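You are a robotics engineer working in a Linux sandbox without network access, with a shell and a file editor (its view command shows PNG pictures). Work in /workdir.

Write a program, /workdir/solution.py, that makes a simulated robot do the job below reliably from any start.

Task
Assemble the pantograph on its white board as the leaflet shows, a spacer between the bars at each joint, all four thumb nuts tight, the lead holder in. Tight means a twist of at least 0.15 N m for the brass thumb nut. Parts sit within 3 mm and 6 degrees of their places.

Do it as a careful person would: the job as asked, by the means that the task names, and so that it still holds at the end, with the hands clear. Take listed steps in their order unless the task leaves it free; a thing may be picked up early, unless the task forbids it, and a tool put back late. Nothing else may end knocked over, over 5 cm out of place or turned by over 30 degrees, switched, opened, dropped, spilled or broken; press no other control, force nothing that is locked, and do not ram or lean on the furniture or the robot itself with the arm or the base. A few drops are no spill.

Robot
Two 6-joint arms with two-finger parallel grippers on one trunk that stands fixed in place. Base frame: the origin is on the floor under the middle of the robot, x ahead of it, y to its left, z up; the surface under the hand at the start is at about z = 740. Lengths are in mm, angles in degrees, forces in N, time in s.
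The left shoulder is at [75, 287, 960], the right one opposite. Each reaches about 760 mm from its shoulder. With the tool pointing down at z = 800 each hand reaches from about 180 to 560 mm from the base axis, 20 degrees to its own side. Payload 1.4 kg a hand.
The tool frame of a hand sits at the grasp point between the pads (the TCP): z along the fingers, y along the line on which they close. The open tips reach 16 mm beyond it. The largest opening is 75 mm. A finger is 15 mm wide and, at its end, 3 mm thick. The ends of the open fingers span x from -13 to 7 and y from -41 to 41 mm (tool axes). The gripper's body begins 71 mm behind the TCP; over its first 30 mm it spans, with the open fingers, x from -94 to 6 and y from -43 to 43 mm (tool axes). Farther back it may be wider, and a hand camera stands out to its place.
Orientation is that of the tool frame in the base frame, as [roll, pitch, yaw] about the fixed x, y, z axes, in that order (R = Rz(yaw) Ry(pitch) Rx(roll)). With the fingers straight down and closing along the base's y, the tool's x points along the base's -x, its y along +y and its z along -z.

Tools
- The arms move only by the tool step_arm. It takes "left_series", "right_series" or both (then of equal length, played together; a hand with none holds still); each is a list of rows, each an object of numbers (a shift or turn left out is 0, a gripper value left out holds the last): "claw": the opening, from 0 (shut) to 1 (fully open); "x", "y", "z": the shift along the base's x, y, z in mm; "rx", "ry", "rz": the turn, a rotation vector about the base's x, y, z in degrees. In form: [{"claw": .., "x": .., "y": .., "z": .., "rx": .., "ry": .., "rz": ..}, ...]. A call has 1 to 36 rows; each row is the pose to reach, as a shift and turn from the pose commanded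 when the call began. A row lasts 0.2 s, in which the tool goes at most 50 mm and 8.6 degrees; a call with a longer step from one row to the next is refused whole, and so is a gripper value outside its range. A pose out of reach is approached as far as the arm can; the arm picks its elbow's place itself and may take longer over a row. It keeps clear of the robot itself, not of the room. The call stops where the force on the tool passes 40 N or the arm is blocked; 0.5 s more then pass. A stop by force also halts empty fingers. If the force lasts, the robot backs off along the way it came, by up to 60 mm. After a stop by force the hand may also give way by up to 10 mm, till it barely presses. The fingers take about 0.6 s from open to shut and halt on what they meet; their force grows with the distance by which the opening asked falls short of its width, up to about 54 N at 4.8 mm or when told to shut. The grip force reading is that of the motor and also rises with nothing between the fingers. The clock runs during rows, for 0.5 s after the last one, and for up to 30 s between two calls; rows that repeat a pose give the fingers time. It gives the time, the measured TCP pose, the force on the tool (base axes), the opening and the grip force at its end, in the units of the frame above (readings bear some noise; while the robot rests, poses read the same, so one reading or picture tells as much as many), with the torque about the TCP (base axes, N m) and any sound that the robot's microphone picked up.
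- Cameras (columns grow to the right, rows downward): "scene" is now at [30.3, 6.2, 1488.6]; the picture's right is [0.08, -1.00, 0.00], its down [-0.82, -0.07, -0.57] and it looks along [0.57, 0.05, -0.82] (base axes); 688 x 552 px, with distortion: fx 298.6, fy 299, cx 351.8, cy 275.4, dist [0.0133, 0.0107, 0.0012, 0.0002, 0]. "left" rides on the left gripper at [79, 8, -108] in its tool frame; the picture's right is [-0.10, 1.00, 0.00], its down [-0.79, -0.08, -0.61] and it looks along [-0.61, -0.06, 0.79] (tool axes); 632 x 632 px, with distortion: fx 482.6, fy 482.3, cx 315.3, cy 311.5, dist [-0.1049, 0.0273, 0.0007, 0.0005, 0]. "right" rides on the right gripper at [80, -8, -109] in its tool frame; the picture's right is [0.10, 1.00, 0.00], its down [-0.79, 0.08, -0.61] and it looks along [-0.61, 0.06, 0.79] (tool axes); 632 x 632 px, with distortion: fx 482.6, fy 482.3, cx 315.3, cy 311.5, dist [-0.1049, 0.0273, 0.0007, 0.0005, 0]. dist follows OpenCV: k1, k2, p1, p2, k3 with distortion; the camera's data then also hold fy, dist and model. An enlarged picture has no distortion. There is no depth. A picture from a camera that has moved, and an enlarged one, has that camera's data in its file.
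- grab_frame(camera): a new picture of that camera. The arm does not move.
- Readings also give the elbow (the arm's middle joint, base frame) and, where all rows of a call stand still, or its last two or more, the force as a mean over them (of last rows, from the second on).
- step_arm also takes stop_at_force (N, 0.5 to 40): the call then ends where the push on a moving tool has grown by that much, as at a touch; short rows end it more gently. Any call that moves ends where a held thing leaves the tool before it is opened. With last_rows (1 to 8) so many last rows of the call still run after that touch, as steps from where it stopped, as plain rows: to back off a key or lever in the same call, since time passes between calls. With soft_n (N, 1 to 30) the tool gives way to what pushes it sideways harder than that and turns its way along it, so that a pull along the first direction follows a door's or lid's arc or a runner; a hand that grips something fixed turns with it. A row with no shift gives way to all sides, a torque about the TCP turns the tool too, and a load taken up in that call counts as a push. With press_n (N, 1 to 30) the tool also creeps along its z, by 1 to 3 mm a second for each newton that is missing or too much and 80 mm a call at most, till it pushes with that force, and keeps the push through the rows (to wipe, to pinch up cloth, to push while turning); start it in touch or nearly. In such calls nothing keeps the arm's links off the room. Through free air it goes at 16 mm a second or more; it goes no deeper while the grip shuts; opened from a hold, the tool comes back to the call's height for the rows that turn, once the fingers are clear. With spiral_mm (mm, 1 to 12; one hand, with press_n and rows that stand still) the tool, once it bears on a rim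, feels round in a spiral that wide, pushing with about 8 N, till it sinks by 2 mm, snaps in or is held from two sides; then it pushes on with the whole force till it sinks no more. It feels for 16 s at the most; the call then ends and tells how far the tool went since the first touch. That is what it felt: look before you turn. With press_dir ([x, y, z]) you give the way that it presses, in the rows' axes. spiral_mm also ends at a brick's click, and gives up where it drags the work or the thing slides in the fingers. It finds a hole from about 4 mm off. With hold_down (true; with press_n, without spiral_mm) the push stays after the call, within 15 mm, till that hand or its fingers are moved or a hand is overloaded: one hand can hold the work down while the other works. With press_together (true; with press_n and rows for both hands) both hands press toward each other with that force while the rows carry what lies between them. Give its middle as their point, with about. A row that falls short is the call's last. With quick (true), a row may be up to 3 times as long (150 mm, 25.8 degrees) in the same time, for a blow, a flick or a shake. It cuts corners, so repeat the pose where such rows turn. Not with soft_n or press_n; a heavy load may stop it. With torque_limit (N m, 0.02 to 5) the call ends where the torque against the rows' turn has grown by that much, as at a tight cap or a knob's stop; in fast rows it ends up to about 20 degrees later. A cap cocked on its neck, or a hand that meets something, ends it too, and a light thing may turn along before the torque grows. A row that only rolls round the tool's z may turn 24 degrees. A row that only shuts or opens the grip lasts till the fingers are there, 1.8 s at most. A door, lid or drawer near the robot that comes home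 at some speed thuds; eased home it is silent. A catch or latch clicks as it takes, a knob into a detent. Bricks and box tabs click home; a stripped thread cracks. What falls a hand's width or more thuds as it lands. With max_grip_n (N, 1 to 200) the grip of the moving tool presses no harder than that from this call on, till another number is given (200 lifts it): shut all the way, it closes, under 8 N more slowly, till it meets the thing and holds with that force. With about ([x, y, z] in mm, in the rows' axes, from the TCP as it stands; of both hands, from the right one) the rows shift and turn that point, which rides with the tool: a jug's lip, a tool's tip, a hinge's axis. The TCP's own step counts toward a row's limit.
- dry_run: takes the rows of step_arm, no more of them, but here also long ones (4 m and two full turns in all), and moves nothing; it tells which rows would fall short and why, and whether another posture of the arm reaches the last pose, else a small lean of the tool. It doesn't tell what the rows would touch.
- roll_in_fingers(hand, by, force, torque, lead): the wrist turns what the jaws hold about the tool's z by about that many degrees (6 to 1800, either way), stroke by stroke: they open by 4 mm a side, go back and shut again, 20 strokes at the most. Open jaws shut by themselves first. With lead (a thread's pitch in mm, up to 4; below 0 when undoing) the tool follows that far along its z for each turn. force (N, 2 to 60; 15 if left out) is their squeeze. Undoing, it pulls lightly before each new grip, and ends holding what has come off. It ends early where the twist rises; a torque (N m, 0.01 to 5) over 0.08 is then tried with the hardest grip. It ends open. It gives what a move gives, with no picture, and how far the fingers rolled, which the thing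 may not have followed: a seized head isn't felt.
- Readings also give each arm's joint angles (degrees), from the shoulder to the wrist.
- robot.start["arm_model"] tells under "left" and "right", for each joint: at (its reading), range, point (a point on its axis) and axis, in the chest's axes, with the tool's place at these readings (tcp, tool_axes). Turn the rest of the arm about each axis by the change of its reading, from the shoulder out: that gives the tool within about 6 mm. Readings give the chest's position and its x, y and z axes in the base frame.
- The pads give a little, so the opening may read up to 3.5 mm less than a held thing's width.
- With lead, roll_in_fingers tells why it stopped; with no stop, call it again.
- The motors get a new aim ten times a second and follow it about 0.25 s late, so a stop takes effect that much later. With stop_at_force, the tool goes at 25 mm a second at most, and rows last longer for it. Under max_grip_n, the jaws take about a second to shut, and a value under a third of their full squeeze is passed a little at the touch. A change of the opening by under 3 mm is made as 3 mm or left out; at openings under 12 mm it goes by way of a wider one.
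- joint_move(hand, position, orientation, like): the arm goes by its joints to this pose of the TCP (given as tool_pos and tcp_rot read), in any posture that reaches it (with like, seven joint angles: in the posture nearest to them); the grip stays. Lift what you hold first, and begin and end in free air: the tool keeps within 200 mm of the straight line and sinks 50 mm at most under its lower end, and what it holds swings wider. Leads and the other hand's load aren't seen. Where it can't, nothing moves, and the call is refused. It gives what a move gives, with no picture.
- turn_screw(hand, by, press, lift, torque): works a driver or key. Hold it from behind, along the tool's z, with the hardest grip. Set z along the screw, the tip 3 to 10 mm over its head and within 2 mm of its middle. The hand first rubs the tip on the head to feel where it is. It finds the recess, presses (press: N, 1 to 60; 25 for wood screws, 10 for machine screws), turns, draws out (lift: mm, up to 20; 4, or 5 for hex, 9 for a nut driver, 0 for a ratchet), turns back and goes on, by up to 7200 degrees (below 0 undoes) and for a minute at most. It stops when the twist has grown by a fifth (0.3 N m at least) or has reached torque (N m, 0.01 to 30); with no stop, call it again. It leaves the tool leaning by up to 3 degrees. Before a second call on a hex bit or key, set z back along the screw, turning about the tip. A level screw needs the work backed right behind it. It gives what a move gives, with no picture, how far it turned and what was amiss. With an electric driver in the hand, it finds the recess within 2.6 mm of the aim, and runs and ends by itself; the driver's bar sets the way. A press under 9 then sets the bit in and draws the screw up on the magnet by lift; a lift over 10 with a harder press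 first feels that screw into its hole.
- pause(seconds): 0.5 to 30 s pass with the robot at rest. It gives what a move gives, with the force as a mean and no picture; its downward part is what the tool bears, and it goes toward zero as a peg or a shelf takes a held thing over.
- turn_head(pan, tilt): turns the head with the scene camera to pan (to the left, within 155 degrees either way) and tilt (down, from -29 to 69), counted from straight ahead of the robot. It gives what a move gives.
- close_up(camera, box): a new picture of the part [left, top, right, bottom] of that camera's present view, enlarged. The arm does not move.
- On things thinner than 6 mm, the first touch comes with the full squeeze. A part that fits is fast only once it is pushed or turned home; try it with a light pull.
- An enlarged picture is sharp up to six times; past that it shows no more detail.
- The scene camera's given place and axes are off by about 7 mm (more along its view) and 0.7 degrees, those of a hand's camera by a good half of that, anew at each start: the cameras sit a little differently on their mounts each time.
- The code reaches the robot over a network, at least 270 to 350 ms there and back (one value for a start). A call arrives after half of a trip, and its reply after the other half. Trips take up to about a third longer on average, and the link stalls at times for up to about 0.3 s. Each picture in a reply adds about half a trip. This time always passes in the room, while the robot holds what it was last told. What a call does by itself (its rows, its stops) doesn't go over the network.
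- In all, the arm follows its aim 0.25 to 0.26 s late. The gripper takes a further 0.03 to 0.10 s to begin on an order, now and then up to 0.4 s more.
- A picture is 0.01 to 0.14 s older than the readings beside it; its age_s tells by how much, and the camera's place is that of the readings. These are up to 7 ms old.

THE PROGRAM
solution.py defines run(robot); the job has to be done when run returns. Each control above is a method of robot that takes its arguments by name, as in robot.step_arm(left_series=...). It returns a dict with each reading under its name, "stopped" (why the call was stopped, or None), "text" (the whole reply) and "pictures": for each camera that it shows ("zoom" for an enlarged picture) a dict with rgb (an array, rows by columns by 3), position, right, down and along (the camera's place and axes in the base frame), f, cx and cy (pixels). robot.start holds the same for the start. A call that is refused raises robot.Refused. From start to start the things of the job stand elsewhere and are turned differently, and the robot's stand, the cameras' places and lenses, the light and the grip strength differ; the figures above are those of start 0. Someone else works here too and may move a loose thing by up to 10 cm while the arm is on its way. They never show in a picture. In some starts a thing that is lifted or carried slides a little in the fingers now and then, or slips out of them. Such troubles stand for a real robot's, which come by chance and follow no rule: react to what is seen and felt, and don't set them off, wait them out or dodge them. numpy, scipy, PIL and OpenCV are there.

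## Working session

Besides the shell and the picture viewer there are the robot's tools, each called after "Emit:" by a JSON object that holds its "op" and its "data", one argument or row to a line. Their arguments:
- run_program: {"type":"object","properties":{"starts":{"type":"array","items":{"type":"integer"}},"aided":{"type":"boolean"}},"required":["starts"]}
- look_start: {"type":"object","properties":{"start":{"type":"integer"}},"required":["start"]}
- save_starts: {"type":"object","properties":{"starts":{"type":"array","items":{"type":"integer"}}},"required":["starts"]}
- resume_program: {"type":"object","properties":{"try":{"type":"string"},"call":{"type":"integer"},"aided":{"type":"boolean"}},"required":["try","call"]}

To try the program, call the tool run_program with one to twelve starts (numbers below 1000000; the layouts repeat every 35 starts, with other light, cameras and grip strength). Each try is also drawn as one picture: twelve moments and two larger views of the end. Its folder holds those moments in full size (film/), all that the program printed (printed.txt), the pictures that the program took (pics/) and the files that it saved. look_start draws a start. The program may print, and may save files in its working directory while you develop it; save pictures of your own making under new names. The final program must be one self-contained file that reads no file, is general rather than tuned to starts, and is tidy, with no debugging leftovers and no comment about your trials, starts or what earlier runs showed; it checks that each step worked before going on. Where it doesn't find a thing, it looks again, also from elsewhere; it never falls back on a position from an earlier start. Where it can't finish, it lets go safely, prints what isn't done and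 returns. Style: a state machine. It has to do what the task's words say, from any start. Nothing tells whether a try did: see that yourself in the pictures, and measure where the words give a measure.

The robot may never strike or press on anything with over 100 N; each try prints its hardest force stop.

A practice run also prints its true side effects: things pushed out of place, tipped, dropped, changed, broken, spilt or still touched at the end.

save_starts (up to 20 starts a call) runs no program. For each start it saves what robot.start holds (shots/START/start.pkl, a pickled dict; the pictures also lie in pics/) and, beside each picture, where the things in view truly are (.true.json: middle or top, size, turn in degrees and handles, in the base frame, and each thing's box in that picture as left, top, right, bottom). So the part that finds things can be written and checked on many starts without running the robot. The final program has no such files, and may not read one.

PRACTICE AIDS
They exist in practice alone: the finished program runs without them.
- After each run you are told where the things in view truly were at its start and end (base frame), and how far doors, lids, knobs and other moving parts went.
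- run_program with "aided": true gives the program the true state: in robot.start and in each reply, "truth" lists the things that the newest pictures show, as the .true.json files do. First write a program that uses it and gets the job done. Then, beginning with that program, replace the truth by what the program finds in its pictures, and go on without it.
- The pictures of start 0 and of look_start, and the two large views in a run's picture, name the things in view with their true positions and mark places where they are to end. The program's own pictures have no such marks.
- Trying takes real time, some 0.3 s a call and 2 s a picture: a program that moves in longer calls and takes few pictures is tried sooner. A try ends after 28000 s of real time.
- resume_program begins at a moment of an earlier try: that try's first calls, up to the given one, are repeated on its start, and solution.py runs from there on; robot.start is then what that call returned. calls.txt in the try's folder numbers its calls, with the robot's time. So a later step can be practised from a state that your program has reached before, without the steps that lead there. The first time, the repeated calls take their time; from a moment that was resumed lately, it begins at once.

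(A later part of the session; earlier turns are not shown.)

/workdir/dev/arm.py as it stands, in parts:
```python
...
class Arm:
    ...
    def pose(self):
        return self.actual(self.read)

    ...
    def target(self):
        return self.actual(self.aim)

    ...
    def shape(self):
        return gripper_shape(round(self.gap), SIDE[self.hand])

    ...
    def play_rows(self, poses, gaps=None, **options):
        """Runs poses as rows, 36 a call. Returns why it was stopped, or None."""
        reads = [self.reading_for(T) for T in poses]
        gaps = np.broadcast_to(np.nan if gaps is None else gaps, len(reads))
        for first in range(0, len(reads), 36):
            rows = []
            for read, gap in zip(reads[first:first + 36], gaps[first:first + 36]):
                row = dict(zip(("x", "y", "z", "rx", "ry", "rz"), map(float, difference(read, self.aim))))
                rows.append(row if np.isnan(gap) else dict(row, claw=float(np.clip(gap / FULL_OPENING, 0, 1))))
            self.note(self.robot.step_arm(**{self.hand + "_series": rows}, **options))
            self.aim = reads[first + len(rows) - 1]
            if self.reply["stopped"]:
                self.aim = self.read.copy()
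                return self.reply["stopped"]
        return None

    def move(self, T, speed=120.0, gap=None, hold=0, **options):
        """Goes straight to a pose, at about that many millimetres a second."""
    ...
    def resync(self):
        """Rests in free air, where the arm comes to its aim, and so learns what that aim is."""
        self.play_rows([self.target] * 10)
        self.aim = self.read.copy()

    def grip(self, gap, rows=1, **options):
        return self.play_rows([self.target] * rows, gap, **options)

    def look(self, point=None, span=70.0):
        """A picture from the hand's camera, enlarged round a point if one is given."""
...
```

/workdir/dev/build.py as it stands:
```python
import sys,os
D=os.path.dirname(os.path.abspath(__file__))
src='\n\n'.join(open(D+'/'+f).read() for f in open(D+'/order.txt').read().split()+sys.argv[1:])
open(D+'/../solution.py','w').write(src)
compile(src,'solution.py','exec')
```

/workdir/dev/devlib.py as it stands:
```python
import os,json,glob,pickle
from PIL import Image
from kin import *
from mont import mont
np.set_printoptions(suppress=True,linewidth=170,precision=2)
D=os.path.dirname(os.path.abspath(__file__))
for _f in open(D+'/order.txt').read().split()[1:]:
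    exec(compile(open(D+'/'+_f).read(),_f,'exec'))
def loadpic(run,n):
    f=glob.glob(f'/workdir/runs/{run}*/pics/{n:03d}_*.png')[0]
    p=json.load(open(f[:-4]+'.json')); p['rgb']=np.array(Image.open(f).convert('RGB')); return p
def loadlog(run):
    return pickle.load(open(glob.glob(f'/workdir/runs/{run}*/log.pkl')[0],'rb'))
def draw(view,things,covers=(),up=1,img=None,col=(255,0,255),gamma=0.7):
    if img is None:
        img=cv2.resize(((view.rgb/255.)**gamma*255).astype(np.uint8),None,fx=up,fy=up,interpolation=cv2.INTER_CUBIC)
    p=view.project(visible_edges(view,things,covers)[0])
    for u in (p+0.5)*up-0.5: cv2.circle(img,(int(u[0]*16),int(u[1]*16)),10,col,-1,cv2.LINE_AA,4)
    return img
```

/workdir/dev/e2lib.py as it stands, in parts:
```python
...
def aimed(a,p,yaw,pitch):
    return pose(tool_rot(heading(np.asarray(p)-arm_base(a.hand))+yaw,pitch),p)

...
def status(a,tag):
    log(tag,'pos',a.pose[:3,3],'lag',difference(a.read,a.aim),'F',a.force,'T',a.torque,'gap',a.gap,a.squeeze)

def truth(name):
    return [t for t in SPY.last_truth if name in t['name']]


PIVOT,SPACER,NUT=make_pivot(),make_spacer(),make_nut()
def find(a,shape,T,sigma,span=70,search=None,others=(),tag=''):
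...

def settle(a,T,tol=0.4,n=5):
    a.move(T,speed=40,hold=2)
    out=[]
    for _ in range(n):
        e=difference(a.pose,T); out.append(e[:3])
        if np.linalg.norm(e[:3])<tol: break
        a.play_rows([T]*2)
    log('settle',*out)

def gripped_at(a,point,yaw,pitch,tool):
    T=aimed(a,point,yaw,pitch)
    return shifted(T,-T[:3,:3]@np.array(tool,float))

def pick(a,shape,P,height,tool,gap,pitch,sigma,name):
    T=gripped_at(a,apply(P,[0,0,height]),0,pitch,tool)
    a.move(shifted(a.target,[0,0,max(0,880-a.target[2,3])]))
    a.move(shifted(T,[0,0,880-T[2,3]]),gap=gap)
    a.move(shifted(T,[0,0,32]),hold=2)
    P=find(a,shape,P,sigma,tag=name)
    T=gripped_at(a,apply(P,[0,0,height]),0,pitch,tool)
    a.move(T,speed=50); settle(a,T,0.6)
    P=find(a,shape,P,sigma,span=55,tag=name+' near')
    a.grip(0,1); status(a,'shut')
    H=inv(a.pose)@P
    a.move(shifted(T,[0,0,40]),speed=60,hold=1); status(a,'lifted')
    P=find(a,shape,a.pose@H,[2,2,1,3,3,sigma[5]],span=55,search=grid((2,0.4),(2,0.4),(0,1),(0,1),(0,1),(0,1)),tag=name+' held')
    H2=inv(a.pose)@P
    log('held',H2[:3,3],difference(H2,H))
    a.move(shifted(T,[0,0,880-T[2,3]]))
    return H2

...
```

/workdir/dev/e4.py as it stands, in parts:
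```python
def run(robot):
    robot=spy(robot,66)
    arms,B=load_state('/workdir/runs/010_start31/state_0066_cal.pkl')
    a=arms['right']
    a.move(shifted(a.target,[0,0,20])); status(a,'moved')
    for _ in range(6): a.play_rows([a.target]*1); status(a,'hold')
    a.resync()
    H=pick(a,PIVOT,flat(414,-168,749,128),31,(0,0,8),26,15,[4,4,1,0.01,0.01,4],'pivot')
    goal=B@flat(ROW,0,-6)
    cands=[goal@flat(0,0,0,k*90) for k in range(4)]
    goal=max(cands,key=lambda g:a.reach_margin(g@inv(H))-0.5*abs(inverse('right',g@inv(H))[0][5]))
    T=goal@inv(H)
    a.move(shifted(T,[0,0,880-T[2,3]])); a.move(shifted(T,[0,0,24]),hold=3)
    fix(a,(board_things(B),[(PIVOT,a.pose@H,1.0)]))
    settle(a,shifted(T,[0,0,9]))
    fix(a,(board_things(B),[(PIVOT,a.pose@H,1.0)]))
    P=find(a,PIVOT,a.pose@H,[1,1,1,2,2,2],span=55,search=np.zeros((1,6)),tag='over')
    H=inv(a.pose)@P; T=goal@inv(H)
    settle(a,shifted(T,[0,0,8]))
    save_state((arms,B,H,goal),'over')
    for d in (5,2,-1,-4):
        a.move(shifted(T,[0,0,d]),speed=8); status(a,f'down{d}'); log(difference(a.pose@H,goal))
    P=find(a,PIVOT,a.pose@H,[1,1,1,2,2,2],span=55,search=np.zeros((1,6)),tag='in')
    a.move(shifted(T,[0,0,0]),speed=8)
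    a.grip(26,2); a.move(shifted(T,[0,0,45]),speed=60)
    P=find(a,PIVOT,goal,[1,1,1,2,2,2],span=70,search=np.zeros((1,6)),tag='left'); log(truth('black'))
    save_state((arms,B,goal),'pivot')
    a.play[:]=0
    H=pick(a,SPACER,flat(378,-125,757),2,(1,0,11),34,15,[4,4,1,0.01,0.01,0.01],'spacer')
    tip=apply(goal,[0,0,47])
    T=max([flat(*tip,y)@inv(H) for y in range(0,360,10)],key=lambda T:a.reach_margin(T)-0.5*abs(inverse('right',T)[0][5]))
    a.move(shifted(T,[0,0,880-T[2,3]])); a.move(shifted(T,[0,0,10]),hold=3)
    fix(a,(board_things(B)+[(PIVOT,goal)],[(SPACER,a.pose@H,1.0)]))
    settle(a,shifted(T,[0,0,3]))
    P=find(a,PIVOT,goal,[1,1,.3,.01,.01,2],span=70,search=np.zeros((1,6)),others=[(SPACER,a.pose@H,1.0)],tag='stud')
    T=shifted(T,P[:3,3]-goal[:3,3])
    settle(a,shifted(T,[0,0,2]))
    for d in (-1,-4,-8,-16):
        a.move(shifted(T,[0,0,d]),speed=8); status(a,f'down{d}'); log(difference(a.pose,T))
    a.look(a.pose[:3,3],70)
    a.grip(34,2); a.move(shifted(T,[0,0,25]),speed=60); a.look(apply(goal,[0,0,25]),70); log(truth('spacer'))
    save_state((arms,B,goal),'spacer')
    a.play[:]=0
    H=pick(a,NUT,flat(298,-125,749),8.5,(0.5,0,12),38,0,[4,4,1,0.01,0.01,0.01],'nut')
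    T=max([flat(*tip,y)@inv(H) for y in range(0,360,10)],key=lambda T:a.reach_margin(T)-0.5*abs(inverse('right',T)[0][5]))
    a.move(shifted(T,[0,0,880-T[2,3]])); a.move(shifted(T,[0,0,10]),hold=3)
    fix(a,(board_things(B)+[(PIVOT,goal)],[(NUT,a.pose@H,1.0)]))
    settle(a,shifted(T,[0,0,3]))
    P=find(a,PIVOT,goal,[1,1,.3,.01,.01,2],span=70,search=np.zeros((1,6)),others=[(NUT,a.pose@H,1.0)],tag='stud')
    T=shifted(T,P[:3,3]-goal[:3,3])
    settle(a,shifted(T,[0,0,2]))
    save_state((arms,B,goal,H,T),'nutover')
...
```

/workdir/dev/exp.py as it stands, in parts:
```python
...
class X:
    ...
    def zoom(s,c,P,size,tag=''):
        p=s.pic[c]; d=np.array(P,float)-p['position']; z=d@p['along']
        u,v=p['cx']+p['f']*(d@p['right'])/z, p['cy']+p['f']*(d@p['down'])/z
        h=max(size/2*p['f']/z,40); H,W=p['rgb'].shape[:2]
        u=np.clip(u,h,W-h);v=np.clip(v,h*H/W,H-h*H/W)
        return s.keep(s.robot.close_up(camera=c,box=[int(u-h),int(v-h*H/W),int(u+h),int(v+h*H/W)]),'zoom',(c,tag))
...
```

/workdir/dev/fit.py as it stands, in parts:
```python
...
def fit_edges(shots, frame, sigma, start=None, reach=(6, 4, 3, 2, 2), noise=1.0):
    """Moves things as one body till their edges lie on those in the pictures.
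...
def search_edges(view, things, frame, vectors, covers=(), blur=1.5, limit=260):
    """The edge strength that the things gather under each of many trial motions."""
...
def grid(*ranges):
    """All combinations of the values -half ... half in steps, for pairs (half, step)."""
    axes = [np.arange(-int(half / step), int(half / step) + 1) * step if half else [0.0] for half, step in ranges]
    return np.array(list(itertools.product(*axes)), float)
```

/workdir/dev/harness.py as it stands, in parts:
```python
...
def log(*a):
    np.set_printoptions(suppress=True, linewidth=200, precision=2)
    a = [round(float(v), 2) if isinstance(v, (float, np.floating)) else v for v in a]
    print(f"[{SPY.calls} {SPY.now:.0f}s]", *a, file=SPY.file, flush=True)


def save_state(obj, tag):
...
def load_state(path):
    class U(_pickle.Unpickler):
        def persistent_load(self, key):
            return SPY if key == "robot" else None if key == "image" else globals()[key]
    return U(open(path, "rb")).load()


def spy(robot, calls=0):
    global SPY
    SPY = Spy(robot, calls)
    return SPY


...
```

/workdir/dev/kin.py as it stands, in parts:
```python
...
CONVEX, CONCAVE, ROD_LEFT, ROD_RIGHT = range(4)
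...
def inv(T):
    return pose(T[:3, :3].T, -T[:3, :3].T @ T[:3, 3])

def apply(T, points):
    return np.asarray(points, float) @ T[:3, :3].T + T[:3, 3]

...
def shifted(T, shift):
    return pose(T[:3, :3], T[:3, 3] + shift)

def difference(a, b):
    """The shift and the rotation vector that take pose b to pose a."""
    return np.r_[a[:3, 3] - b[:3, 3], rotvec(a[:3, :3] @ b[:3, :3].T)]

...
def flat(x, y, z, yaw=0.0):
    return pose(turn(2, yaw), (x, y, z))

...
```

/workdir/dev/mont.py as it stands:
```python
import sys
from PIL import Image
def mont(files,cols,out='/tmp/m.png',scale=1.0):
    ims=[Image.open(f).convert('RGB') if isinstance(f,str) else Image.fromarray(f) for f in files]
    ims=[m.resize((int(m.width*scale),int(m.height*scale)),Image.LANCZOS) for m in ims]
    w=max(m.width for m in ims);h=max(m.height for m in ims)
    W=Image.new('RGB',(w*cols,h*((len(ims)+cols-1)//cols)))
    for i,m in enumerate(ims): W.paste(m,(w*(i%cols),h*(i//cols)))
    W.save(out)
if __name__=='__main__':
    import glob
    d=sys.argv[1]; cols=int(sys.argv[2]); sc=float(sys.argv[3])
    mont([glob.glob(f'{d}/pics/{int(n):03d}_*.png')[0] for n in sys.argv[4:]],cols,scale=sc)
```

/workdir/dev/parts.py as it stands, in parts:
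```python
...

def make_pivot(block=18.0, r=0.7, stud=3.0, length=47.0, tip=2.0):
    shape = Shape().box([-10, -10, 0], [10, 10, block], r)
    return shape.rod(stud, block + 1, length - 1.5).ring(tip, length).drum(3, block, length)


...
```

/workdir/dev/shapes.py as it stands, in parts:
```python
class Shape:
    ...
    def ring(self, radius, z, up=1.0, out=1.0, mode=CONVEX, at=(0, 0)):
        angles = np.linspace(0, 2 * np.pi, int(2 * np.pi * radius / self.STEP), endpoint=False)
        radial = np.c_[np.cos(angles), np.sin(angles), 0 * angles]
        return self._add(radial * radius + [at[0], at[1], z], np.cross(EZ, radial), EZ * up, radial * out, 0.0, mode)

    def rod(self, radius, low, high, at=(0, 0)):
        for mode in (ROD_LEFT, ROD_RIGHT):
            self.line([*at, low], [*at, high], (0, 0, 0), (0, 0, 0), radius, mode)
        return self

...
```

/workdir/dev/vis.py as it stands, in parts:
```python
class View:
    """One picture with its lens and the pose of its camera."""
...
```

```bash
cd /workdir; d=$(ls -d runs/* | tail -1); echo $d; cat $d/log.txt | cut -c1-520
```

```text
runs/013_start31
[67 154s] TEXT step_arm ["right hand out of reach, approached as far as the arm can: row 1 (row 1: the arm can't take that pose from this posture; short by 11.0 mm and 0.0 degrees)"]
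[67 154s] moved pos [445.45  28.15 827.97] lag [ -2.32  -1.35 -14.08  -0.17   0.14   0.01] F [-0.6 -0.7 -0.2] T [ 0.06  0.   -0.03] gap 75.0 0.1
[67 154s] ['stopped', 'text', 'time_s', 'left_tool_pos', 'left_tcp_rot', 'left_wrist_force', 'left_ft_torque', 'left_finger_gap', 'left_grip_force', 'left_joint angles', 'left_elbow', 'right_tool_pos', 'right_tcp_rot', 'right_wrist_force', 'right_ft_torque', 'right_finger_gap', 'right_grip_force', 'right_joint angles', 'right_elbow', 'right hand out of reach, approached as far as the arm can', "right joints allow a turn about the tool's z of", 'chest position', 'chest axes', 'head pan, tilt', 'pictures']
[71 165s] start pos [400.42 -19.59 821.  ] lag [ 0.43  0.42  0.97 -0.06  0.12  0.06] F [-1.3 -1.4 -0.1] T [-0.01  0.   -0.01] gap 75.0 0.1
[75 172s] hold [-0.6   0.52 -0.78] [-0.3   0.72 -0.58] [-0.3   0.72 -0.48] [-0.2   0.82 -0.38]
[79 178s] hold [-0.72  0.53  0.06] [-0.72  0.43  0.06] [-0.72  0.43  0.06] [-0.72  0.33  0.06]
[83 186s] hold [2.03 0.22 1.18] [1.93 0.32 1.18] [1.83 0.42 1.18] [1.83 0.42 1.08]
[87 193s] hold [ 0.43  0.34 -0.1 ] [ 0.43  0.34 -0.1 ] [ 0.33  0.34 -0.1 ] [0.33 0.34 0.  ]
[91 200s] hold [ 0.09 -0.28  0.35] [ 0.09 -0.28  0.35] [-0.01 -0.28  0.35] [-0.01 -0.28  0.35]
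[95 207s] hold [1.59 0.19 1.33] [1.69 0.19 1.33] [1.69 0.19 1.33] [1.79 0.29 1.33]
[99 212s] corr [ 0.52 -0.49  0.07] [ 0.34  0.39 -0.54] [0.63 0.79 0.16] [0.63 0.69 0.08]
[103 218s] corr [ 2.11 -0.78 -1.52] [ 0.42  0.01 -0.02] [0.42 0.02 1.17] [-1.07 -0.87 -0.08]
[107 223s] corr [ 0.76 -0.13  1.1 ] [ 0.28  0.15 -0.51] [-0.81 -0.34 -1.07] [-0.02  0.35 -0.39]
[111 229s] corr [ 0.37 -0.07 -1.01] [-0.53 -0.25 -0.01] [0.86 0.94 1.26] [-0.63 -0.83 -0.98]
[115 234s] corr [-0.29 -0.31  0.13] [0.51 0.28 1.11] [0.42 0.08 0.01] [0.42 0.08 0.01]
[121 246s] descend 2.5 [1.33 0.82 1.17] [0.85 0.61 1.26] [ 0.46 -0.11  1.35] [0.88 0.08 0.14] [0.3  0.06 1.03] [ 0.61 -0.76  0.92]
[127 255s] descend 8 [ 0.13 -0.58 -0.83] [ 1.45 -0.39  0.76] [ 1.16 -0.31  1.55] [ 1.18 -0.42  0.94] [ 0.8  -0.64  0.73] [ 0.71 -0.36  0.72]
[133 264s] steps 0.3 [ 0.53 -0.08 -1.43] [ 1.53  0.22 -0.53] [ 1.33  0.22 -0.53] [0.62 0.22 0.17] [ 1.23 -0.08  0.37] [ 1.43 -0.18 -0.43]
[139 274s] steps 0.7 [ 1.73 -0.18 -0.43] [ 1.03 -0.18 -0.43] [ 1.02 -0.08  0.17] [1.41 0.41 0.77] [1.42 0.52 0.57] [ 1.13  0.62 -0.13]
[139 274s] 
[140 276s] high pos [ 400.86  -19.97 1021.23] lag [ 0.87  0.02  1.29  0.14 -0.24 -0.27] F [3.1 3.7 2.3] T [0.   0.   0.04] gap 75.0 0.0
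[140 276s] ['stopped', 'text', 'time_s', 'left_tool_pos', 'left_tcp_rot', 'left_wrist_force', 'left_ft_torque', 'left_finger_gap', 'left_grip_force', 'left_joint angles', 'left_elbow', 'right_tool_pos', 'right_tcp_rot', 'right_wrist_force', 'right_ft_torque', 'right_finger_gap', 'right_grip_force', 'right_joint angles', 'right_elbow', "right joints allow a turn about the tool's z of", 'chest position', 'chest axes', 'head pan, tilt', 'pictures']
```

```bash
cd /workdir/dev; ls ../runs/006_start10/pics | grep png | tr '\n' ' '; python3 - <<'E'
from devlib import *
v=View(loadpic('012',104))
T=flat(414,-168,749,128)
PV=make_pivot()
G=grid((24,1),(24,1),(0,1),(0,1),(0,1),(0,1))
s=search_edges(v,[(PV,T)],T,G,blur=4)
f=fit_edges([(v,[(PV,T)],())],T,np.array([20,20,20,4,4,4.]),start=G[s.argmax()],reach=(16,12,8,6,4,3,3,3))
print(f.vector,f.support)
im=draw(v,[(PV,f.motion@T)],up=2,gamma=0.5)
mont([im[280:1200,330:950],cv2.resize(((v.rgb/255.)**0.5*255).astype(np.uint8),None,fx=2,fy=2,interpolation=cv2.INTER_CUBIC)[280:1200,330:950]],2)
E
```

```text
000_left.png 000_right.png 000_scene.png 006_scene.png 007_zoom.png 008_zoom.png 010_zoom.png 013_zoom.png 014_zoom.png 016_zoom.png 017_zoom.png 025_right.png 026_zoom.png 027_zoom.png 032_right.png 033_zoom.png 038_right.png 039_zoom.png 044_right.png 045_zoom.png 050_right.png 051_zoom.png 056_right.png 057_zoom.png 062_right.png 063_zoom.png 068_right.png 069_zoom.png [ 3.91 -7.78 -1.08 -0.4   1.67 -1.08] 0.7022727272727273
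```

View /tmp/m.png

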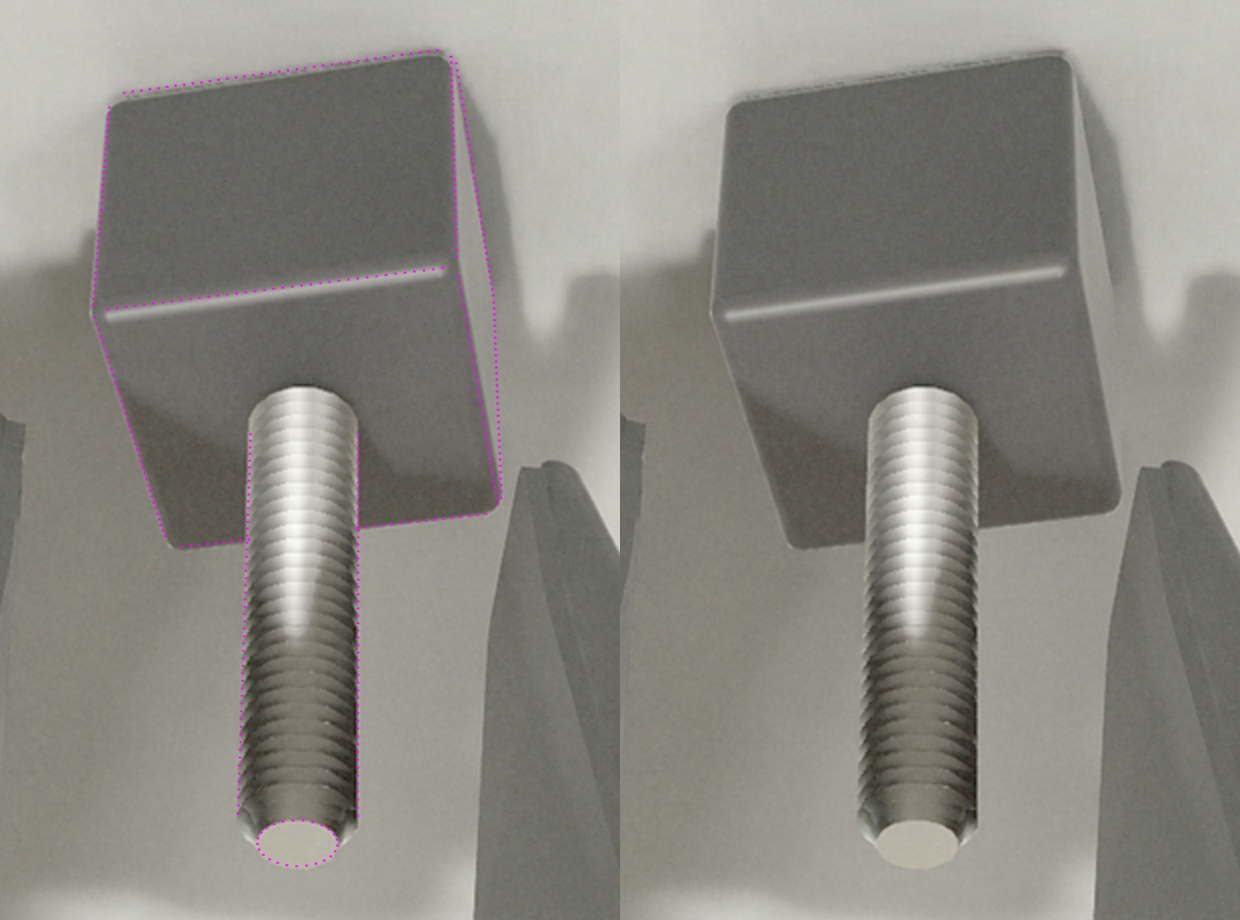

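```bash
cd /workdir/dev; python3 - <<'E'
s=open('arm.py').read()
s=s.replace('''            if self.reply["stopped"]:
                self.aim = self.read.copy()
                return self.reply["stopped"]''','''            if self.reply["stopped"] or "out of reach" in self.reply["text"]:
                self.aim = self.read.copy()
                return self.reply["stopped"] or "out of reach"''')
open('arm.py','w').write(s)
s=open('parts.py').read()
s=s.replace("def make_pivot(block=18.0, r=0.7,","def make_pivot(block=18.0, r=0.9,").replace("    return shape.rod(stud, block + 1, length - 1.5).ring(tip, length)","    shape.ring(stud, block, mode=CONCAVE)\n    return shape.rod(stud, block + 1, length - 1.5).ring(tip, length)")
open('parts.py','w').write(s)
s=open('e2lib.py').read()
a=s.index("def settle("); b=s.index("def gripped_at")
s=s[:a]+'''def settle(a,T,tol=0.5,n=5):
    a.move(T,speed=40,hold=1)
    out=[]
    for _ in range(n):
        e=difference(a.pose,T); out.append(e[:3])
        if np.linalg.norm(e[:2])<tol and abs(e[2])<1.5: break
        if np.linalg.norm(e[:3])>3: a.aim=a.read.copy(); a.move(T,hold=1); continue
        a.play_rows([shifted(a.target,-0.7*e[:3])]*2)
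    log('settle',*out)

'''+s[b:]
s=s.replace("880","850").replace("    a.move(shifted(T,[0,0,32]),hold=2)","    settle(a,shifted(T,[0,0,32]),3)").replace("a.move(T,speed=50); settle(a,T,0.6)","settle(a,T,1.0)")
s=s.replace("    P=find(a,shape,P,sigma,span=55,tag=name+' near')\n","")
open('e2lib.py','w').write(s)
s=open('e4.py').read()
s=s.replace("880","850").replace("[4,4,1,","[4,4,4,")
s=s.replace("""    a.move(shifted(a.target,[0,0,20])); status(a,'moved')
    for _ in range(6): a.play_rows([a.target]*1); status(a,'hold')
    a.resync()
""","""    a.resync(); a.move(aimed(a,[440,20,830],0,15))
""")
s=s.replace("a.move(shifted(T,[0,0,d]),speed=8)","a.move(shifted(T2,[0,0,d]),speed=8)").replace("    for d in (","    T2=pose(T[:3,:3],[*a.target[:2,3],T[2,3]])\n    for d in (")
s=s.replace("(1,0,11),34","(0,0,9),34").replace("(0.5,0,12),38","(0.5,0,11),38").replace("for d in (5,2,-1,-4)","for d in (3,-3)").replace("for d in (-1,-4,-8,-16)","for d in (-3,-7,-16)")
open('e4.py','w').write(s)
E
python3 build.py harness.py e2lib.py e4.py; cd ..
```

```text
(no output)
```

Emit:
{"op": "resume_program", "data": {
  "try": "010_start31",
  "call": 66,
  "aided": true
}}

```text
start 31: the program ran to its end; ended at 278 s after 88 calls; force stops 0; side effects: pg nut0 is still touched; picture: runs/014_start31/film.png
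truly, at the start (base frame, mm): pantograph board middle [428.0, 90.0, 763.0], turned -88.0 degrees; long brown bar middle [403.0, 375.0, 764.0], turned 0.0 degrees; short pale bar middle [403.0, 435.0, 764.0], turned 0.0 degrees; long blue bar middle [403.0, 493.0, 764.0], turned 0.0 degrees; short pale bar middle [403.0, 317.0, 764.0], turned 0.0 degrees; black pivot middle [257.0, -288.0, 772.0], turned 164.0 degrees; white spacer middle [378.0, -125.0, 759.0], turned -90.0 degrees; black pivot middle [414.0, -168.0, 772.0], turned 128.0 degrees; white spacer middle [378.0, -180.0, 759.0], turned -90.0 degrees; black pivot middle [483.0, -102.0, 772.0], turned 136.0 degrees; white spacer middle [378.0, -235.0, 759.0], turned -90.0 degrees; red tracer pivot middle [513.0, -197.0, 772.0], turned 107.0 degrees; white spacer middle [378.0, -290.0, 759.0], turned -90.0 degrees; green pencil socket middle [541.0, -270.0, 769.0], turned -135.0 degrees; orange lead holder middle [521.0, -235.0, 803.0], turned -90.0 degrees; brass thumb nut middle [298.0, -125.0, 755.0], turned -90.0 degrees
truly, at the end (base frame, mm): pantograph board middle [428.0, 90.0, 763.0], turned -88.0 degrees; long brown bar middle [403.0, 375.0, 764.0], turned 0.0 degrees; short pale bar middle [403.0, 435.0, 764.0], turned 0.0 degrees; long blue bar middle [403.0, 493.0, 764.0], turned 0.0 degrees; short pale bar middle [403.0, 317.0, 764.0], turned 0.0 degrees; black pivot middle [257.0, -288.0, 772.0], turned 164.0 degrees; white spacer middle [346.0, 87.0, 770.0], turned -71.0 degrees; black pivot middle [345.0, 87.0, 773.0], turned -178.0 degrees; black pivot middle [483.0, -102.0, 772.0], turned 136.0 degrees; white spacer middle [378.0, -235.0, 759.0], turned -90.0 degrees; red tracer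 pivot middle [513.0, -197.0, 772.0], turned 107.0 degrees; white spacer middle [378.0, -290.0, 759.0], turned -90.0 degrees; green pencil socket middle [541.0, -270.0, 769.0], turned -135.0 degrees; orange lead holder middle [521.0, -236.0, 803.0], turned -90.0 degrees; brass thumb nut middle [344.0, 84.0, 803.0], turned -69.0 degrees; brass thumb nut middle [298.0, -235.0, 755.0], turned -90.0 degrees
```

```bash
cd /workdir; d=$(ls -d runs/* | tail -1); echo $d; cat $d/log.txt | cut -c1-220; tail -1 $d/calls.txt; ls $d/*.pkl
```

```text
runs/014_start31
[71 164s] settle [-1.61 -2.03 -0.53]
[72 164s] find pivot [ 1.52 -0.02 -3.79  0.    0.   -0.28] [0.02 0.09 0.14 0.01 0.01 0.1 ] 0.68 448
[74 168s] settle [-0.65 -1.8  -0.33] [-0.34 -0.25 -0.48]
[75 170s] shut pos [ 410.9  -167.86  783.65] lag [-0.69 -1.66 -0.59 -0.08  0.32 -0.11] F [-0.9  0.  -0.5] T [0.03 0.02 0.02] gap 4.2 54.3
[76 171s] lifted pos [ 409.35 -169.77  821.01] lag [-1.8  -2.33 -3.03 -0.14  0.51 -0.21] F [-0.2  0.1 -1.7] T [-0.02 -0.01 -0.04] gap 4.2 54.0
[77 171s] find pivot held [-0.64  0.29  0.3  -0.4   0.55 -0.29] [0.02 0.09 0.12 0.1  0.08 0.08] 0.86 284
[77 171s] held [ 7.44  0.12 37.21] [ 0.04 -0.09 -0.6   0.48 -0.49  0.11]
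[81 178s] fix [ 0.27 -1.01  0.44 -0.   -0.05 -0.07] [0.08 0.08 0.1  0.04 0.04 0.05] 0.99 442
[87 187s] settle [-0.46 -2.29 -0.7 ] [-0.33 -0.53 -0.85] [0.47 0.55 0.2 ] [-0.53 -0.74 -1.32] [0.75 0.07 0.44]
[88 187s] fix [ 0.21 -0.04 -0.05 -0.   -0.02  0.01] [0.07 0.07 0.1  0.05 0.04 0.05] 1.0 448
[89 187s] find over [ 0.04 -0.05 -0.41  0.87 -0.23 -0.21] [0.02 0.09 0.12 0.14 0.1  0.08] 0.77 284
[91 191s] settle [-0.33 -1.41 -2.52] [-0.13 -0.12 -0.75]
[92 193s] down3 pos [344.59  83.49 788.17] lag [-0.5  -2.06  0.74 -0.59  0.29 -0.08] F [-1.8 -1.5  3.7] T [-0.03 -0.06 -0.04] gap 4.2 54.2
[92 193s] [-0.51 -1.42  3.87 -0.58  0.3  -0.09]
[93 194s] down-3 pos [343.75  83.74 783.93] lag [-1.35 -1.83  2.52 -0.49  0.27 -0.08] F [-2.8 -3.3  6.1] T [ 0.   -0.02  0.  ] gap 4.2 54.1
[93 194s] [-1.33 -1.11 -0.36 -0.49  0.27 -0.09]
[94 194s] find in [-1.01 -0.    0.28 -0.7   4.    0.04] [0.06 0.25 0.22 0.26 0.14 0.24] 0.29 258
[98 199s] find left [ 0.16 -0.12 -0.34  1.4  -0.62  0.45] [0.03 0.21 0.27 0.16 0.08 0.15] 0.4 447
[98 199s] [{'name': 'black pivot', 'centre': [345.0, 87.0, 773.0], 'size': [20.0, 20.0, 47.0], 'yaw': -177.0, 'tilt': 0, 'foot_top_z': [750.0, 797.0]}]
[101 207s] settle [-0.68 -0.54 -0.9 ]
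[102 207s] find spacer [-0.74  0.23 -3.35 -0.    0.   -0.  ] [0.08 0.06 0.13 0.01 0.01 0.01] 1.0 236
[103 209s] settle [-0.69 -0.17 -0.99]
[104 211s] shut pos [ 374.53 -125.77  763.06] lag [-0.69  0.14 -1.39 -0.07  0.5   0.23] F [-0.4 -0.3  2.1] T [-0.01  0.01 -0.04] gap 18.5 54.3
[105 212s] lifted pos [ 374.95 -127.71  800.94] lag [-0.27 -1.85 -3.51 -0.2   0.54  0.1 ] F [ 0.1  0.6 -1.5] T [ 0.01 -0.01 -0.03] gap 18.5 54.5
[106 212s] find spacer held [-0.01 -0.15 -0.4   0.11  0.92  0.  ] [0.24 0.17 0.25 0.2  0.21 0.01] 0.89 149
[106 212s] held [0.18 0.03 9.95] [ 0.6   0.52  0.13 -0.51  0.76  0.04]
[110 219s] fix [ 0.13 -0.62  0.03  0.07 -0.05  0.06] [0.06 0.08 0.09 0.04 0.03 0.02] 0.84 802
[113 224s] settle [ 0.37 -2.85 -0.87] [ 0.69 -0.59 -0.02] [-0.39 -0.2   0.06]
[114 224s] find stud [-0.1  -0.73 -0.21  0.    0.    0.03] [0.08 0.14 0.19 0.01 0.01 0.18] 0.33 392
[116 227s] settle [-0.37 -2.12  0.13] [-0.34 -0.27 -0.62]
[117 229s] down-3 pos [342.11  85.58 799.62] lag [-1.63 -1.94  0.05 -0.21  0.42  0.24] F [ 0.5 -0.6  1.4] T [-0.04  0.01  0.  ] gap 18.5 53.9
[117 229s] [-1.39 -0.41 -2.82 -0.19  0.43  0.23]
[118 230s] down-7 pos [341.67  85.83 795.09] lag [-2.09 -1.68 -0.47 -0.21  0.42  0.25] F [1.3 0.9 2.2] T [-0.01  0.05  0.  ] gap 18.5 53.7
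[118 230s] [-1.83 -0.17 -7.34 -0.19  0.43  0.23]
[119 232s] down-16 pos [342.73  85.45 786.77] lag [-1.   -2.08  0.19 -0.21  0.42  0.14] F [-1.5  0.   0.2] T [-0.02 -0.02  0.01] gap 18.5 54.1
[119 232s] [ -0.78  -0.55 -15.67  -0.19   0.43   0.13]
[123 236s] [{'name': 'white spacer', 'centre': [346.0, 87.0, 770.0], 'size': [20.0, 20.0, 4.0], 'yaw': -71.0, 'tilt': 0, 'foot_top_z': [768.0, 772.0]}, {'name': 'white spacer', 'centre': [378.0, -290.0, 759.0], 'size': [
[126 243s] settle [-1.83 -1.3  -1.06]
[127 243s] find nut [-1.64  0.62 -2.03  0.    0.    0.  ] [0.04 0.04 0.12 0.01 0.01 0.01] 0.81 299
[129 247s] settle [-1.2  -1.18 -1.26] [-0.2  -0.21 -1.09]
[130 249s] shut pos [ 296.66 -124.19  765.48] lag [-0.95 -0.97 -1.93  0.08  0.32 -0.06] F [ 0.  -0.1  0.5] T [ 0.    0.03 -0.02] gap 23.5 54.4
[131 250s] lifted pos [ 296.04 -125.69  804.07] lag [-0.74 -1.67 -2.47  0.03  0.4  -0.06] F [-0.2  0.5 -1.6] T [0.02 0.01 0.03] gap 23.5 53.9
[132 250s] find nut held [ 1.39  0.53 -1.51  1.29 -0.73  0.  ] [0.1  0.1  0.16 0.2  0.2  0.01] 0.79 204
[132 250s] held [-0.53  0.18 19.98] [-0.82  0.24  1.47 -0.64 -1.25 -0.07]
[134 256s] TEXT step_arm ['right hand out of reach, approached as far as the arm can: row 10 (row 10: joint 4 at its end (1 is at the shoulder); short by 12.0 mm and 1.0 degrees)']
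[135 257s] TEXT step_arm ['right hand out of reach, approached as far as the arm can: row 1 (row 1: joint 4 at its end (1 is at the shoulder); short by 11.0 mm and 1.0 degrees)']
[136 257s] fix [ 1.91 -0.19 -1.55  0.21 -0.32 -0.13] [0.09 0.15 0.11 0.07 0.04 0.03] 0.87 502
[137 259s] TEXT step_arm ['right hand out of reach, approached as far as the arm can: row 2 (row 2: joint 4 at its end (1 is at the shoulder); short by 8.0 mm and 1.0 degrees)']
[138 260s] TEXT step_arm ['right hand out of reach, approached as far as the arm can: row 1 (row 1: joint 4 at its end (1 is at the shoulder); short by 6.0 mm and 1.0 degrees)']
[139 261s] TEXT step_arm ['right hand out of reach, approached as far as the arm can: row 1 (row 1: joint 4 at its end (1 is at the shoulder); short by 6.0 mm and 0.0 degrees)']
[140 262s] TEXT step_arm ['right hand out of reach, approached as far as the arm can: row 1 (row 1: joint 4 at its end (1 is at the shoulder); short by 6.0 mm and 0.0 degrees)']
[141 263s] TEXT step_arm ['right hand out of reach, approached as far as the arm can: row 1 (row 1: joint 4 at its end (1 is at the shoulder); short by 6.0 mm and 0.0 degrees)']
[142 264s] TEXT step_arm ["right hand out of reach, approached as far as the arm can: row 1 (row 1: the arm can't take that pose from this posture; short by 7.0 mm and 0.0 degrees)"]
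[142 264s] settle [-1.54 -4.43 10.58] [-2.75 -4.8   2.81] [-3.39 -5.8   3.76] [-3.59 -6.34  1.21] [-4.1  -6.2   0.21]
[143 264s] find stud [-0.86 -0.52  0.28 -0.   -0.    0.02] [0.04 0.08 0.22 0.01 0.01 0.11] 0.61 230
[144 266s] TEXT step_arm ['right hand out of reach, approached as far as the arm can: row 1 (row 1: joint 4 at its end (1 is at the shoulder); short by 7.0 mm and 0.0 degrees)']
[145 267s] TEXT step_arm ['right hand out of reach, approached as far as the arm can: row 1 (row 1: joint 4 at its end (1 is at the shoulder); short by 5.0 mm and 0.0 degrees)']
[146 268s] TEXT step_arm ['right hand out of reach, approached as far as the arm can: row 1 (row 1: joint 4 at its end (1 is at the shoulder); short by 7.0 mm and 0.0 degrees)']
[147 270s] TEXT step_arm ['right hand out of reach, approached as far as the arm can: row 1 (row 1: joint 4 at its end (1 is at the shoulder); short by 6.0 mm and 0.0 degrees)']
[148 271s] TEXT step_arm ['right hand out of reach, approached as far as the arm can: row 1 (row 1: joint 4 at its end (1 is at the shoulder); short by 6.0 mm and 0.0 degrees)']
[149 272s] TEXT step_arm ['right hand out of reach, approached as far as the arm can: row 1 (row 1: joint 4 at its end (1 is at the shoulder); short by 6.0 mm and 0.0 degrees)']
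[149 272s] settle [-3.72 -5.42  1.36] [-4.25 -5.79 -0.21] [-3.35 -5.02 -0.66] [-3.45 -5.02 -0.66] [-2.69 -4.65 -1.17]
[150 273s] down-1 pos [342.63  83.7  813.27] lag [-0.19  0.91  1.05  0.13  0.03  0.01] F [ 0.1 -1.3 -0.3] T [-0.02  0.01  0.02] gap 23.2 54.0
[150 273s] [-3.29 -3.91  0.    0.13  0.03  0.01]
[151 274s] down-3 pos [342.9   84.61 813.2 ] lag [ 0.16  1.93  3.06  0.25 -0.16  0.11] F [-0.7 -0.1  0.9] T [-0.05 -0.02  0.03] gap 23.2 54.3
[151 274s] [-3.02 -3.   -0.07  0.24 -0.16  0.12]
[152 276s] down-5 pos [345.84  89.16 818.28] lag [ 3.1   6.44 10.47  1.68 -1.08  0.11] F [ 0.4 -1.  10.5] T [ 0.03  0.   -0.03] gap 23.2 54.0
[152 276s] [-0.08  1.55  5.01  1.64 -1.1   0.14]
[153 277s] down-8 pos [342.2   84.24 810.57] lag [-0.65  1.34  5.38  0.38 -0.13  0.11] F [1.7 1.  7.7] T [ 0.02 -0.02  0.02] gap 23.2 54.3
[153 277s] [-3.72 -3.37 -2.7   0.38 -0.14  0.12]
[154 277s] [{'name': 'brass thumb nut', 'centre': [344.0, 84.0, 803.0], 'size': [25.0, 25.0, 13.0], 'yaw': -69.0, 'tilt': 1, 'foot_top_z': [796.0, 810.0]}, {'name': 'brass thumb nut', 'centre': [298.0, -290.0, 755.0], 's
154 277.2 s close_up
runs/014_start31/state_0091_over.pkl
runs/014_start31/state_0098_pivot.pkl
runs/014_start31/state_0123_spacer.pkl
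runs/014_start31/state_0149_nutover.pkl
runs/014_start31/state_0154_nut.pkl
```

```bash
cd /workdir/dev; cat > e6.py <<'E'
def run(robot):
    robot=spy(robot,91)
    arms,B,H,goal=load_state('/workdir/runs/014_start31/state_0091_over.pkl')
    a=arms['right']
    T=goal@inv(H)
    T2=pose(T[:3,:3],[*a.target[:2,3],T[2,3]])
    for d in (3,0,-3,-6,-9,-13,-18):
        a.move(shifted(T2,[0,0,d]),speed=8,hold=2); status(a,f'down{d}'); log(difference(a.pose@H,goal))
        if d in (-3,-9,-18):
            a.look(apply(goal,[0,0,15]),55); log([t for t in truth('black') if t['centre'][1]>0])
    a.move(shifted(T2,[0,0,0]),speed=20,hold=2); status(a,'relaxed')
    a.move(shifted(T2,[0,0,4]),speed=20,hold=2); status(a,'pull')
    a.look(apply(goal,[0,0,15]),55); log([t for t in truth('black') if t['centre'][1]>0])
    a.move(shifted(T2,[0,0,0]),speed=20)
    a.grip(26,2); a.move(shifted(T,[0,0,45]),speed=60)
    P=find(a,PIVOT,goal,[1,1,3,2,2,2],span=70,search=grid((1,.5),(1,.5),(5,.5),(0,1),(0,1),(0,1)),tag='left'); log([t for t in truth('black') if t['centre'][1]>0])
    save_state((arms,B,goal),'pivot')
E
python3 build.py harness.py e2lib.py e6.py; cd ..
```

```text
(no output)
```

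Emit:
{"op": "resume_program", "data": {
  "try": "014_start31",
  "call": 91,
  "aided": true
}}

```text
start 31: the program ran to its end; ended at 215 s after 17 calls; force stops 0; side effects: none; picture: runs/015_start31/film.png
truly, at the start (base frame, mm): pantograph board middle [428.0, 90.0, 763.0], turned -88.0 degrees; long brown bar middle [403.0, 375.0, 764.0], turned 0.0 degrees; short pale bar middle [403.0, 435.0, 764.0], turned 0.0 degrees; long blue bar middle [403.0, 493.0, 764.0], turned 0.0 degrees; short pale bar middle [403.0, 317.0, 764.0], turned 0.0 degrees; black pivot middle [257.0, -288.0, 772.0], turned 164.0 degrees; white spacer middle [378.0, -125.0, 759.0], turned -90.0 degrees; black pivot middle [414.0, -168.0, 772.0], turned 128.0 degrees; white spacer middle [378.0, -180.0, 759.0], turned -90.0 degrees; black pivot middle [483.0, -102.0, 772.0], turned 136.0 degrees; white spacer middle [378.0, -235.0, 759.0], turned -90.0 degrees; red tracer pivot middle [513.0, -197.0, 772.0], turned 107.0 degrees; white spacer middle [378.0, -290.0, 759.0], turned -90.0 degrees; green pencil socket middle [541.0, -270.0, 769.0], turned -135.0 degrees; orange lead holder middle [521.0, -235.0, 803.0], turned -90.0 degrees; brass thumb nut middle [298.0, -125.0, 755.0], turned -90.0 degrees
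truly, at the end (base frame, mm): pantograph board middle [428.0, 90.0, 763.0], turned -88.0 degrees; long brown bar middle [403.0, 375.0, 764.0], turned 0.0 degrees; short pale bar middle [403.0, 435.0, 764.0], turned 0.0 degrees; long blue bar middle [403.0, 493.0, 764.0], turned 0.0 degrees; short pale bar middle [403.0, 317.0, 764.0], turned 0.0 degrees; black pivot middle [346.0, 87.0, 773.0], turned -178.0 degrees; brass thumb nut middle [298.0, -125.0, 755.0], turned -90.0 degrees; pivot board middle [403.0, -215.0, 765.0], turned -90.0 degrees; pantograph leaflet middle [685.0, 71.0, 873.0], turned -89.0 degrees; bar board middle [403.0, 405.0, 750.0], turned -90.0 degrees
```

```bash
cd /workdir; d=$(ls -d runs/* | tail -1); echo $d; cat $d/log.txt | cut -c1-220; tail -1 $d/calls.txt; ls $d/*.pkl; cd dev; python3 -c "
from mont import mont; import glob
mont(sorted(glob.glob('../$d/pics/*zoom.png')),5,scale=0.5)"
```

```text
runs/015_start31
[92 193s] down3 pos [344.49  83.59 788.57] lag [-0.6  -1.96  1.14 -0.59  0.29 -0.08] F [-0.8 -1.3  1.6] T [-0.05  0.01 -0.04] gap 4.2 53.9
[92 193s] [-0.61 -1.32  4.27 -0.58  0.3  -0.09]
[93 195s] down0 pos [344.14  83.64 784.55] lag [-0.97 -1.89  0.13 -0.59  0.29  0.02] F [0.6 0.6 4.2] T [-0.08  0.02  0.  ] gap 4.2 54.0
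[93 195s] [-0.97 -1.27  0.25 -0.58  0.3   0.01]
[94 196s] down-3 pos [343.95  83.64 783.93] lag [-1.15 -1.93  2.52 -0.49  0.27  0.02] F [0.1 1.8 7.5] T [-0.08  0.   -0.01] gap 4.2 53.5
[94 196s] [-1.14 -1.2  -0.36 -0.48  0.27  0.01]
[95 196s] [{'name': 'black pivot', 'centre': [346.0, 87.0, 773.0], 'size': [20.0, 20.0, 47.0], 'yaw': -177.0, 'tilt': 1, 'foot_top_z': [750.0, 797.0]}]
[96 199s] down-6 pos [343.85  83.43 783.04] lag [-1.22 -2.16  4.6  -0.59  0.29 -0.08] F [-1.5 -0.4 10.8] T [-0.11  0.02 -0.01] gap 4.2 53.9
[96 199s] [-1.25 -1.48 -1.25 -0.58  0.29 -0.09]
[97 200s] down-9 pos [343.76  83.52 782.32] lag [-1.29 -2.1   6.89 -0.49  0.27 -0.08] F [-2.  -2.1 15.5] T [-0.16 -0.01 -0.01] gap 4.2 53.9
[97 200s] [-1.32 -1.32 -1.97 -0.48  0.27 -0.09]
[98 200s] [{'name': 'black pivot', 'centre': [346.0, 87.0, 773.0], 'size': [20.0, 20.0, 47.0], 'yaw': -177.0, 'tilt': 1, 'foot_top_z': [750.0, 797.0]}]
[99 203s] down-13 pos [343.76  83.03 781.63] lag [-1.26 -2.64 10.17 -0.49  0.27 -0.08] F [-1.1  0.1 19.7] T [-0.17  0.05 -0.03] gap 4.2 54.1
[99 203s] [-1.32 -1.81 -2.66 -0.48  0.27 -0.09]
[100 205s] down-18 pos [343.67  83.31 780.56] lag [-1.31 -2.4  14.05 -0.66  0.41 -0.16] F [-4.7 -4.4 25.4] T [-0.15  0.03 -0.01] gap 4.2 53.8
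[100 205s] [-1.51 -1.65 -3.73 -0.65  0.41 -0.16]
[101 205s] [{'name': 'black pivot', 'centre': [346.0, 87.0, 773.0], 'size': [20.0, 20.0, 47.0], 'yaw': -178.0, 'tilt': 1, 'foot_top_z': [750.0, 797.0]}]
[102 208s] relaxed pos [344.53  83.84 784.36] lag [-0.57 -1.69 -0.07 -0.56  0.39 -0.16] F [-3.3 -2.4  3.1] T [ 0.01  0.   -0.03] gap 4.2 53.6
[103 209s] pull pos [344.62  83.76 785.64] lag [-0.51 -1.75 -2.75 -0.49  0.27 -0.18] F [ 0.4  1.2 -1.7] T [ 0.01  0.01 -0.01] gap 4.2 53.9
[104 209s] [{'name': 'black pivot', 'centre': [346.0, 87.0, 774.0], 'size': [20.0, 20.0, 47.0], 'yaw': -178.0, 'tilt': 1, 'foot_top_z': [750.0, 797.0]}]
[108 214s] find left [-1.6   0.02  0.59 -0.35 -0.21 -0.63] [0.02 0.11 0.2  0.16 0.04 0.11] 0.71 448
[108 214s] [{'name': 'black pivot', 'centre': [346.0, 87.0, 773.0], 'size': [20.0, 20.0, 47.0], 'yaw': -178.0, 'tilt': 0, 'foot_top_z': [750.0, 797.0]}]
108 214.7 s close_up
runs/015_start31/state_0108_pivot.pkl
```

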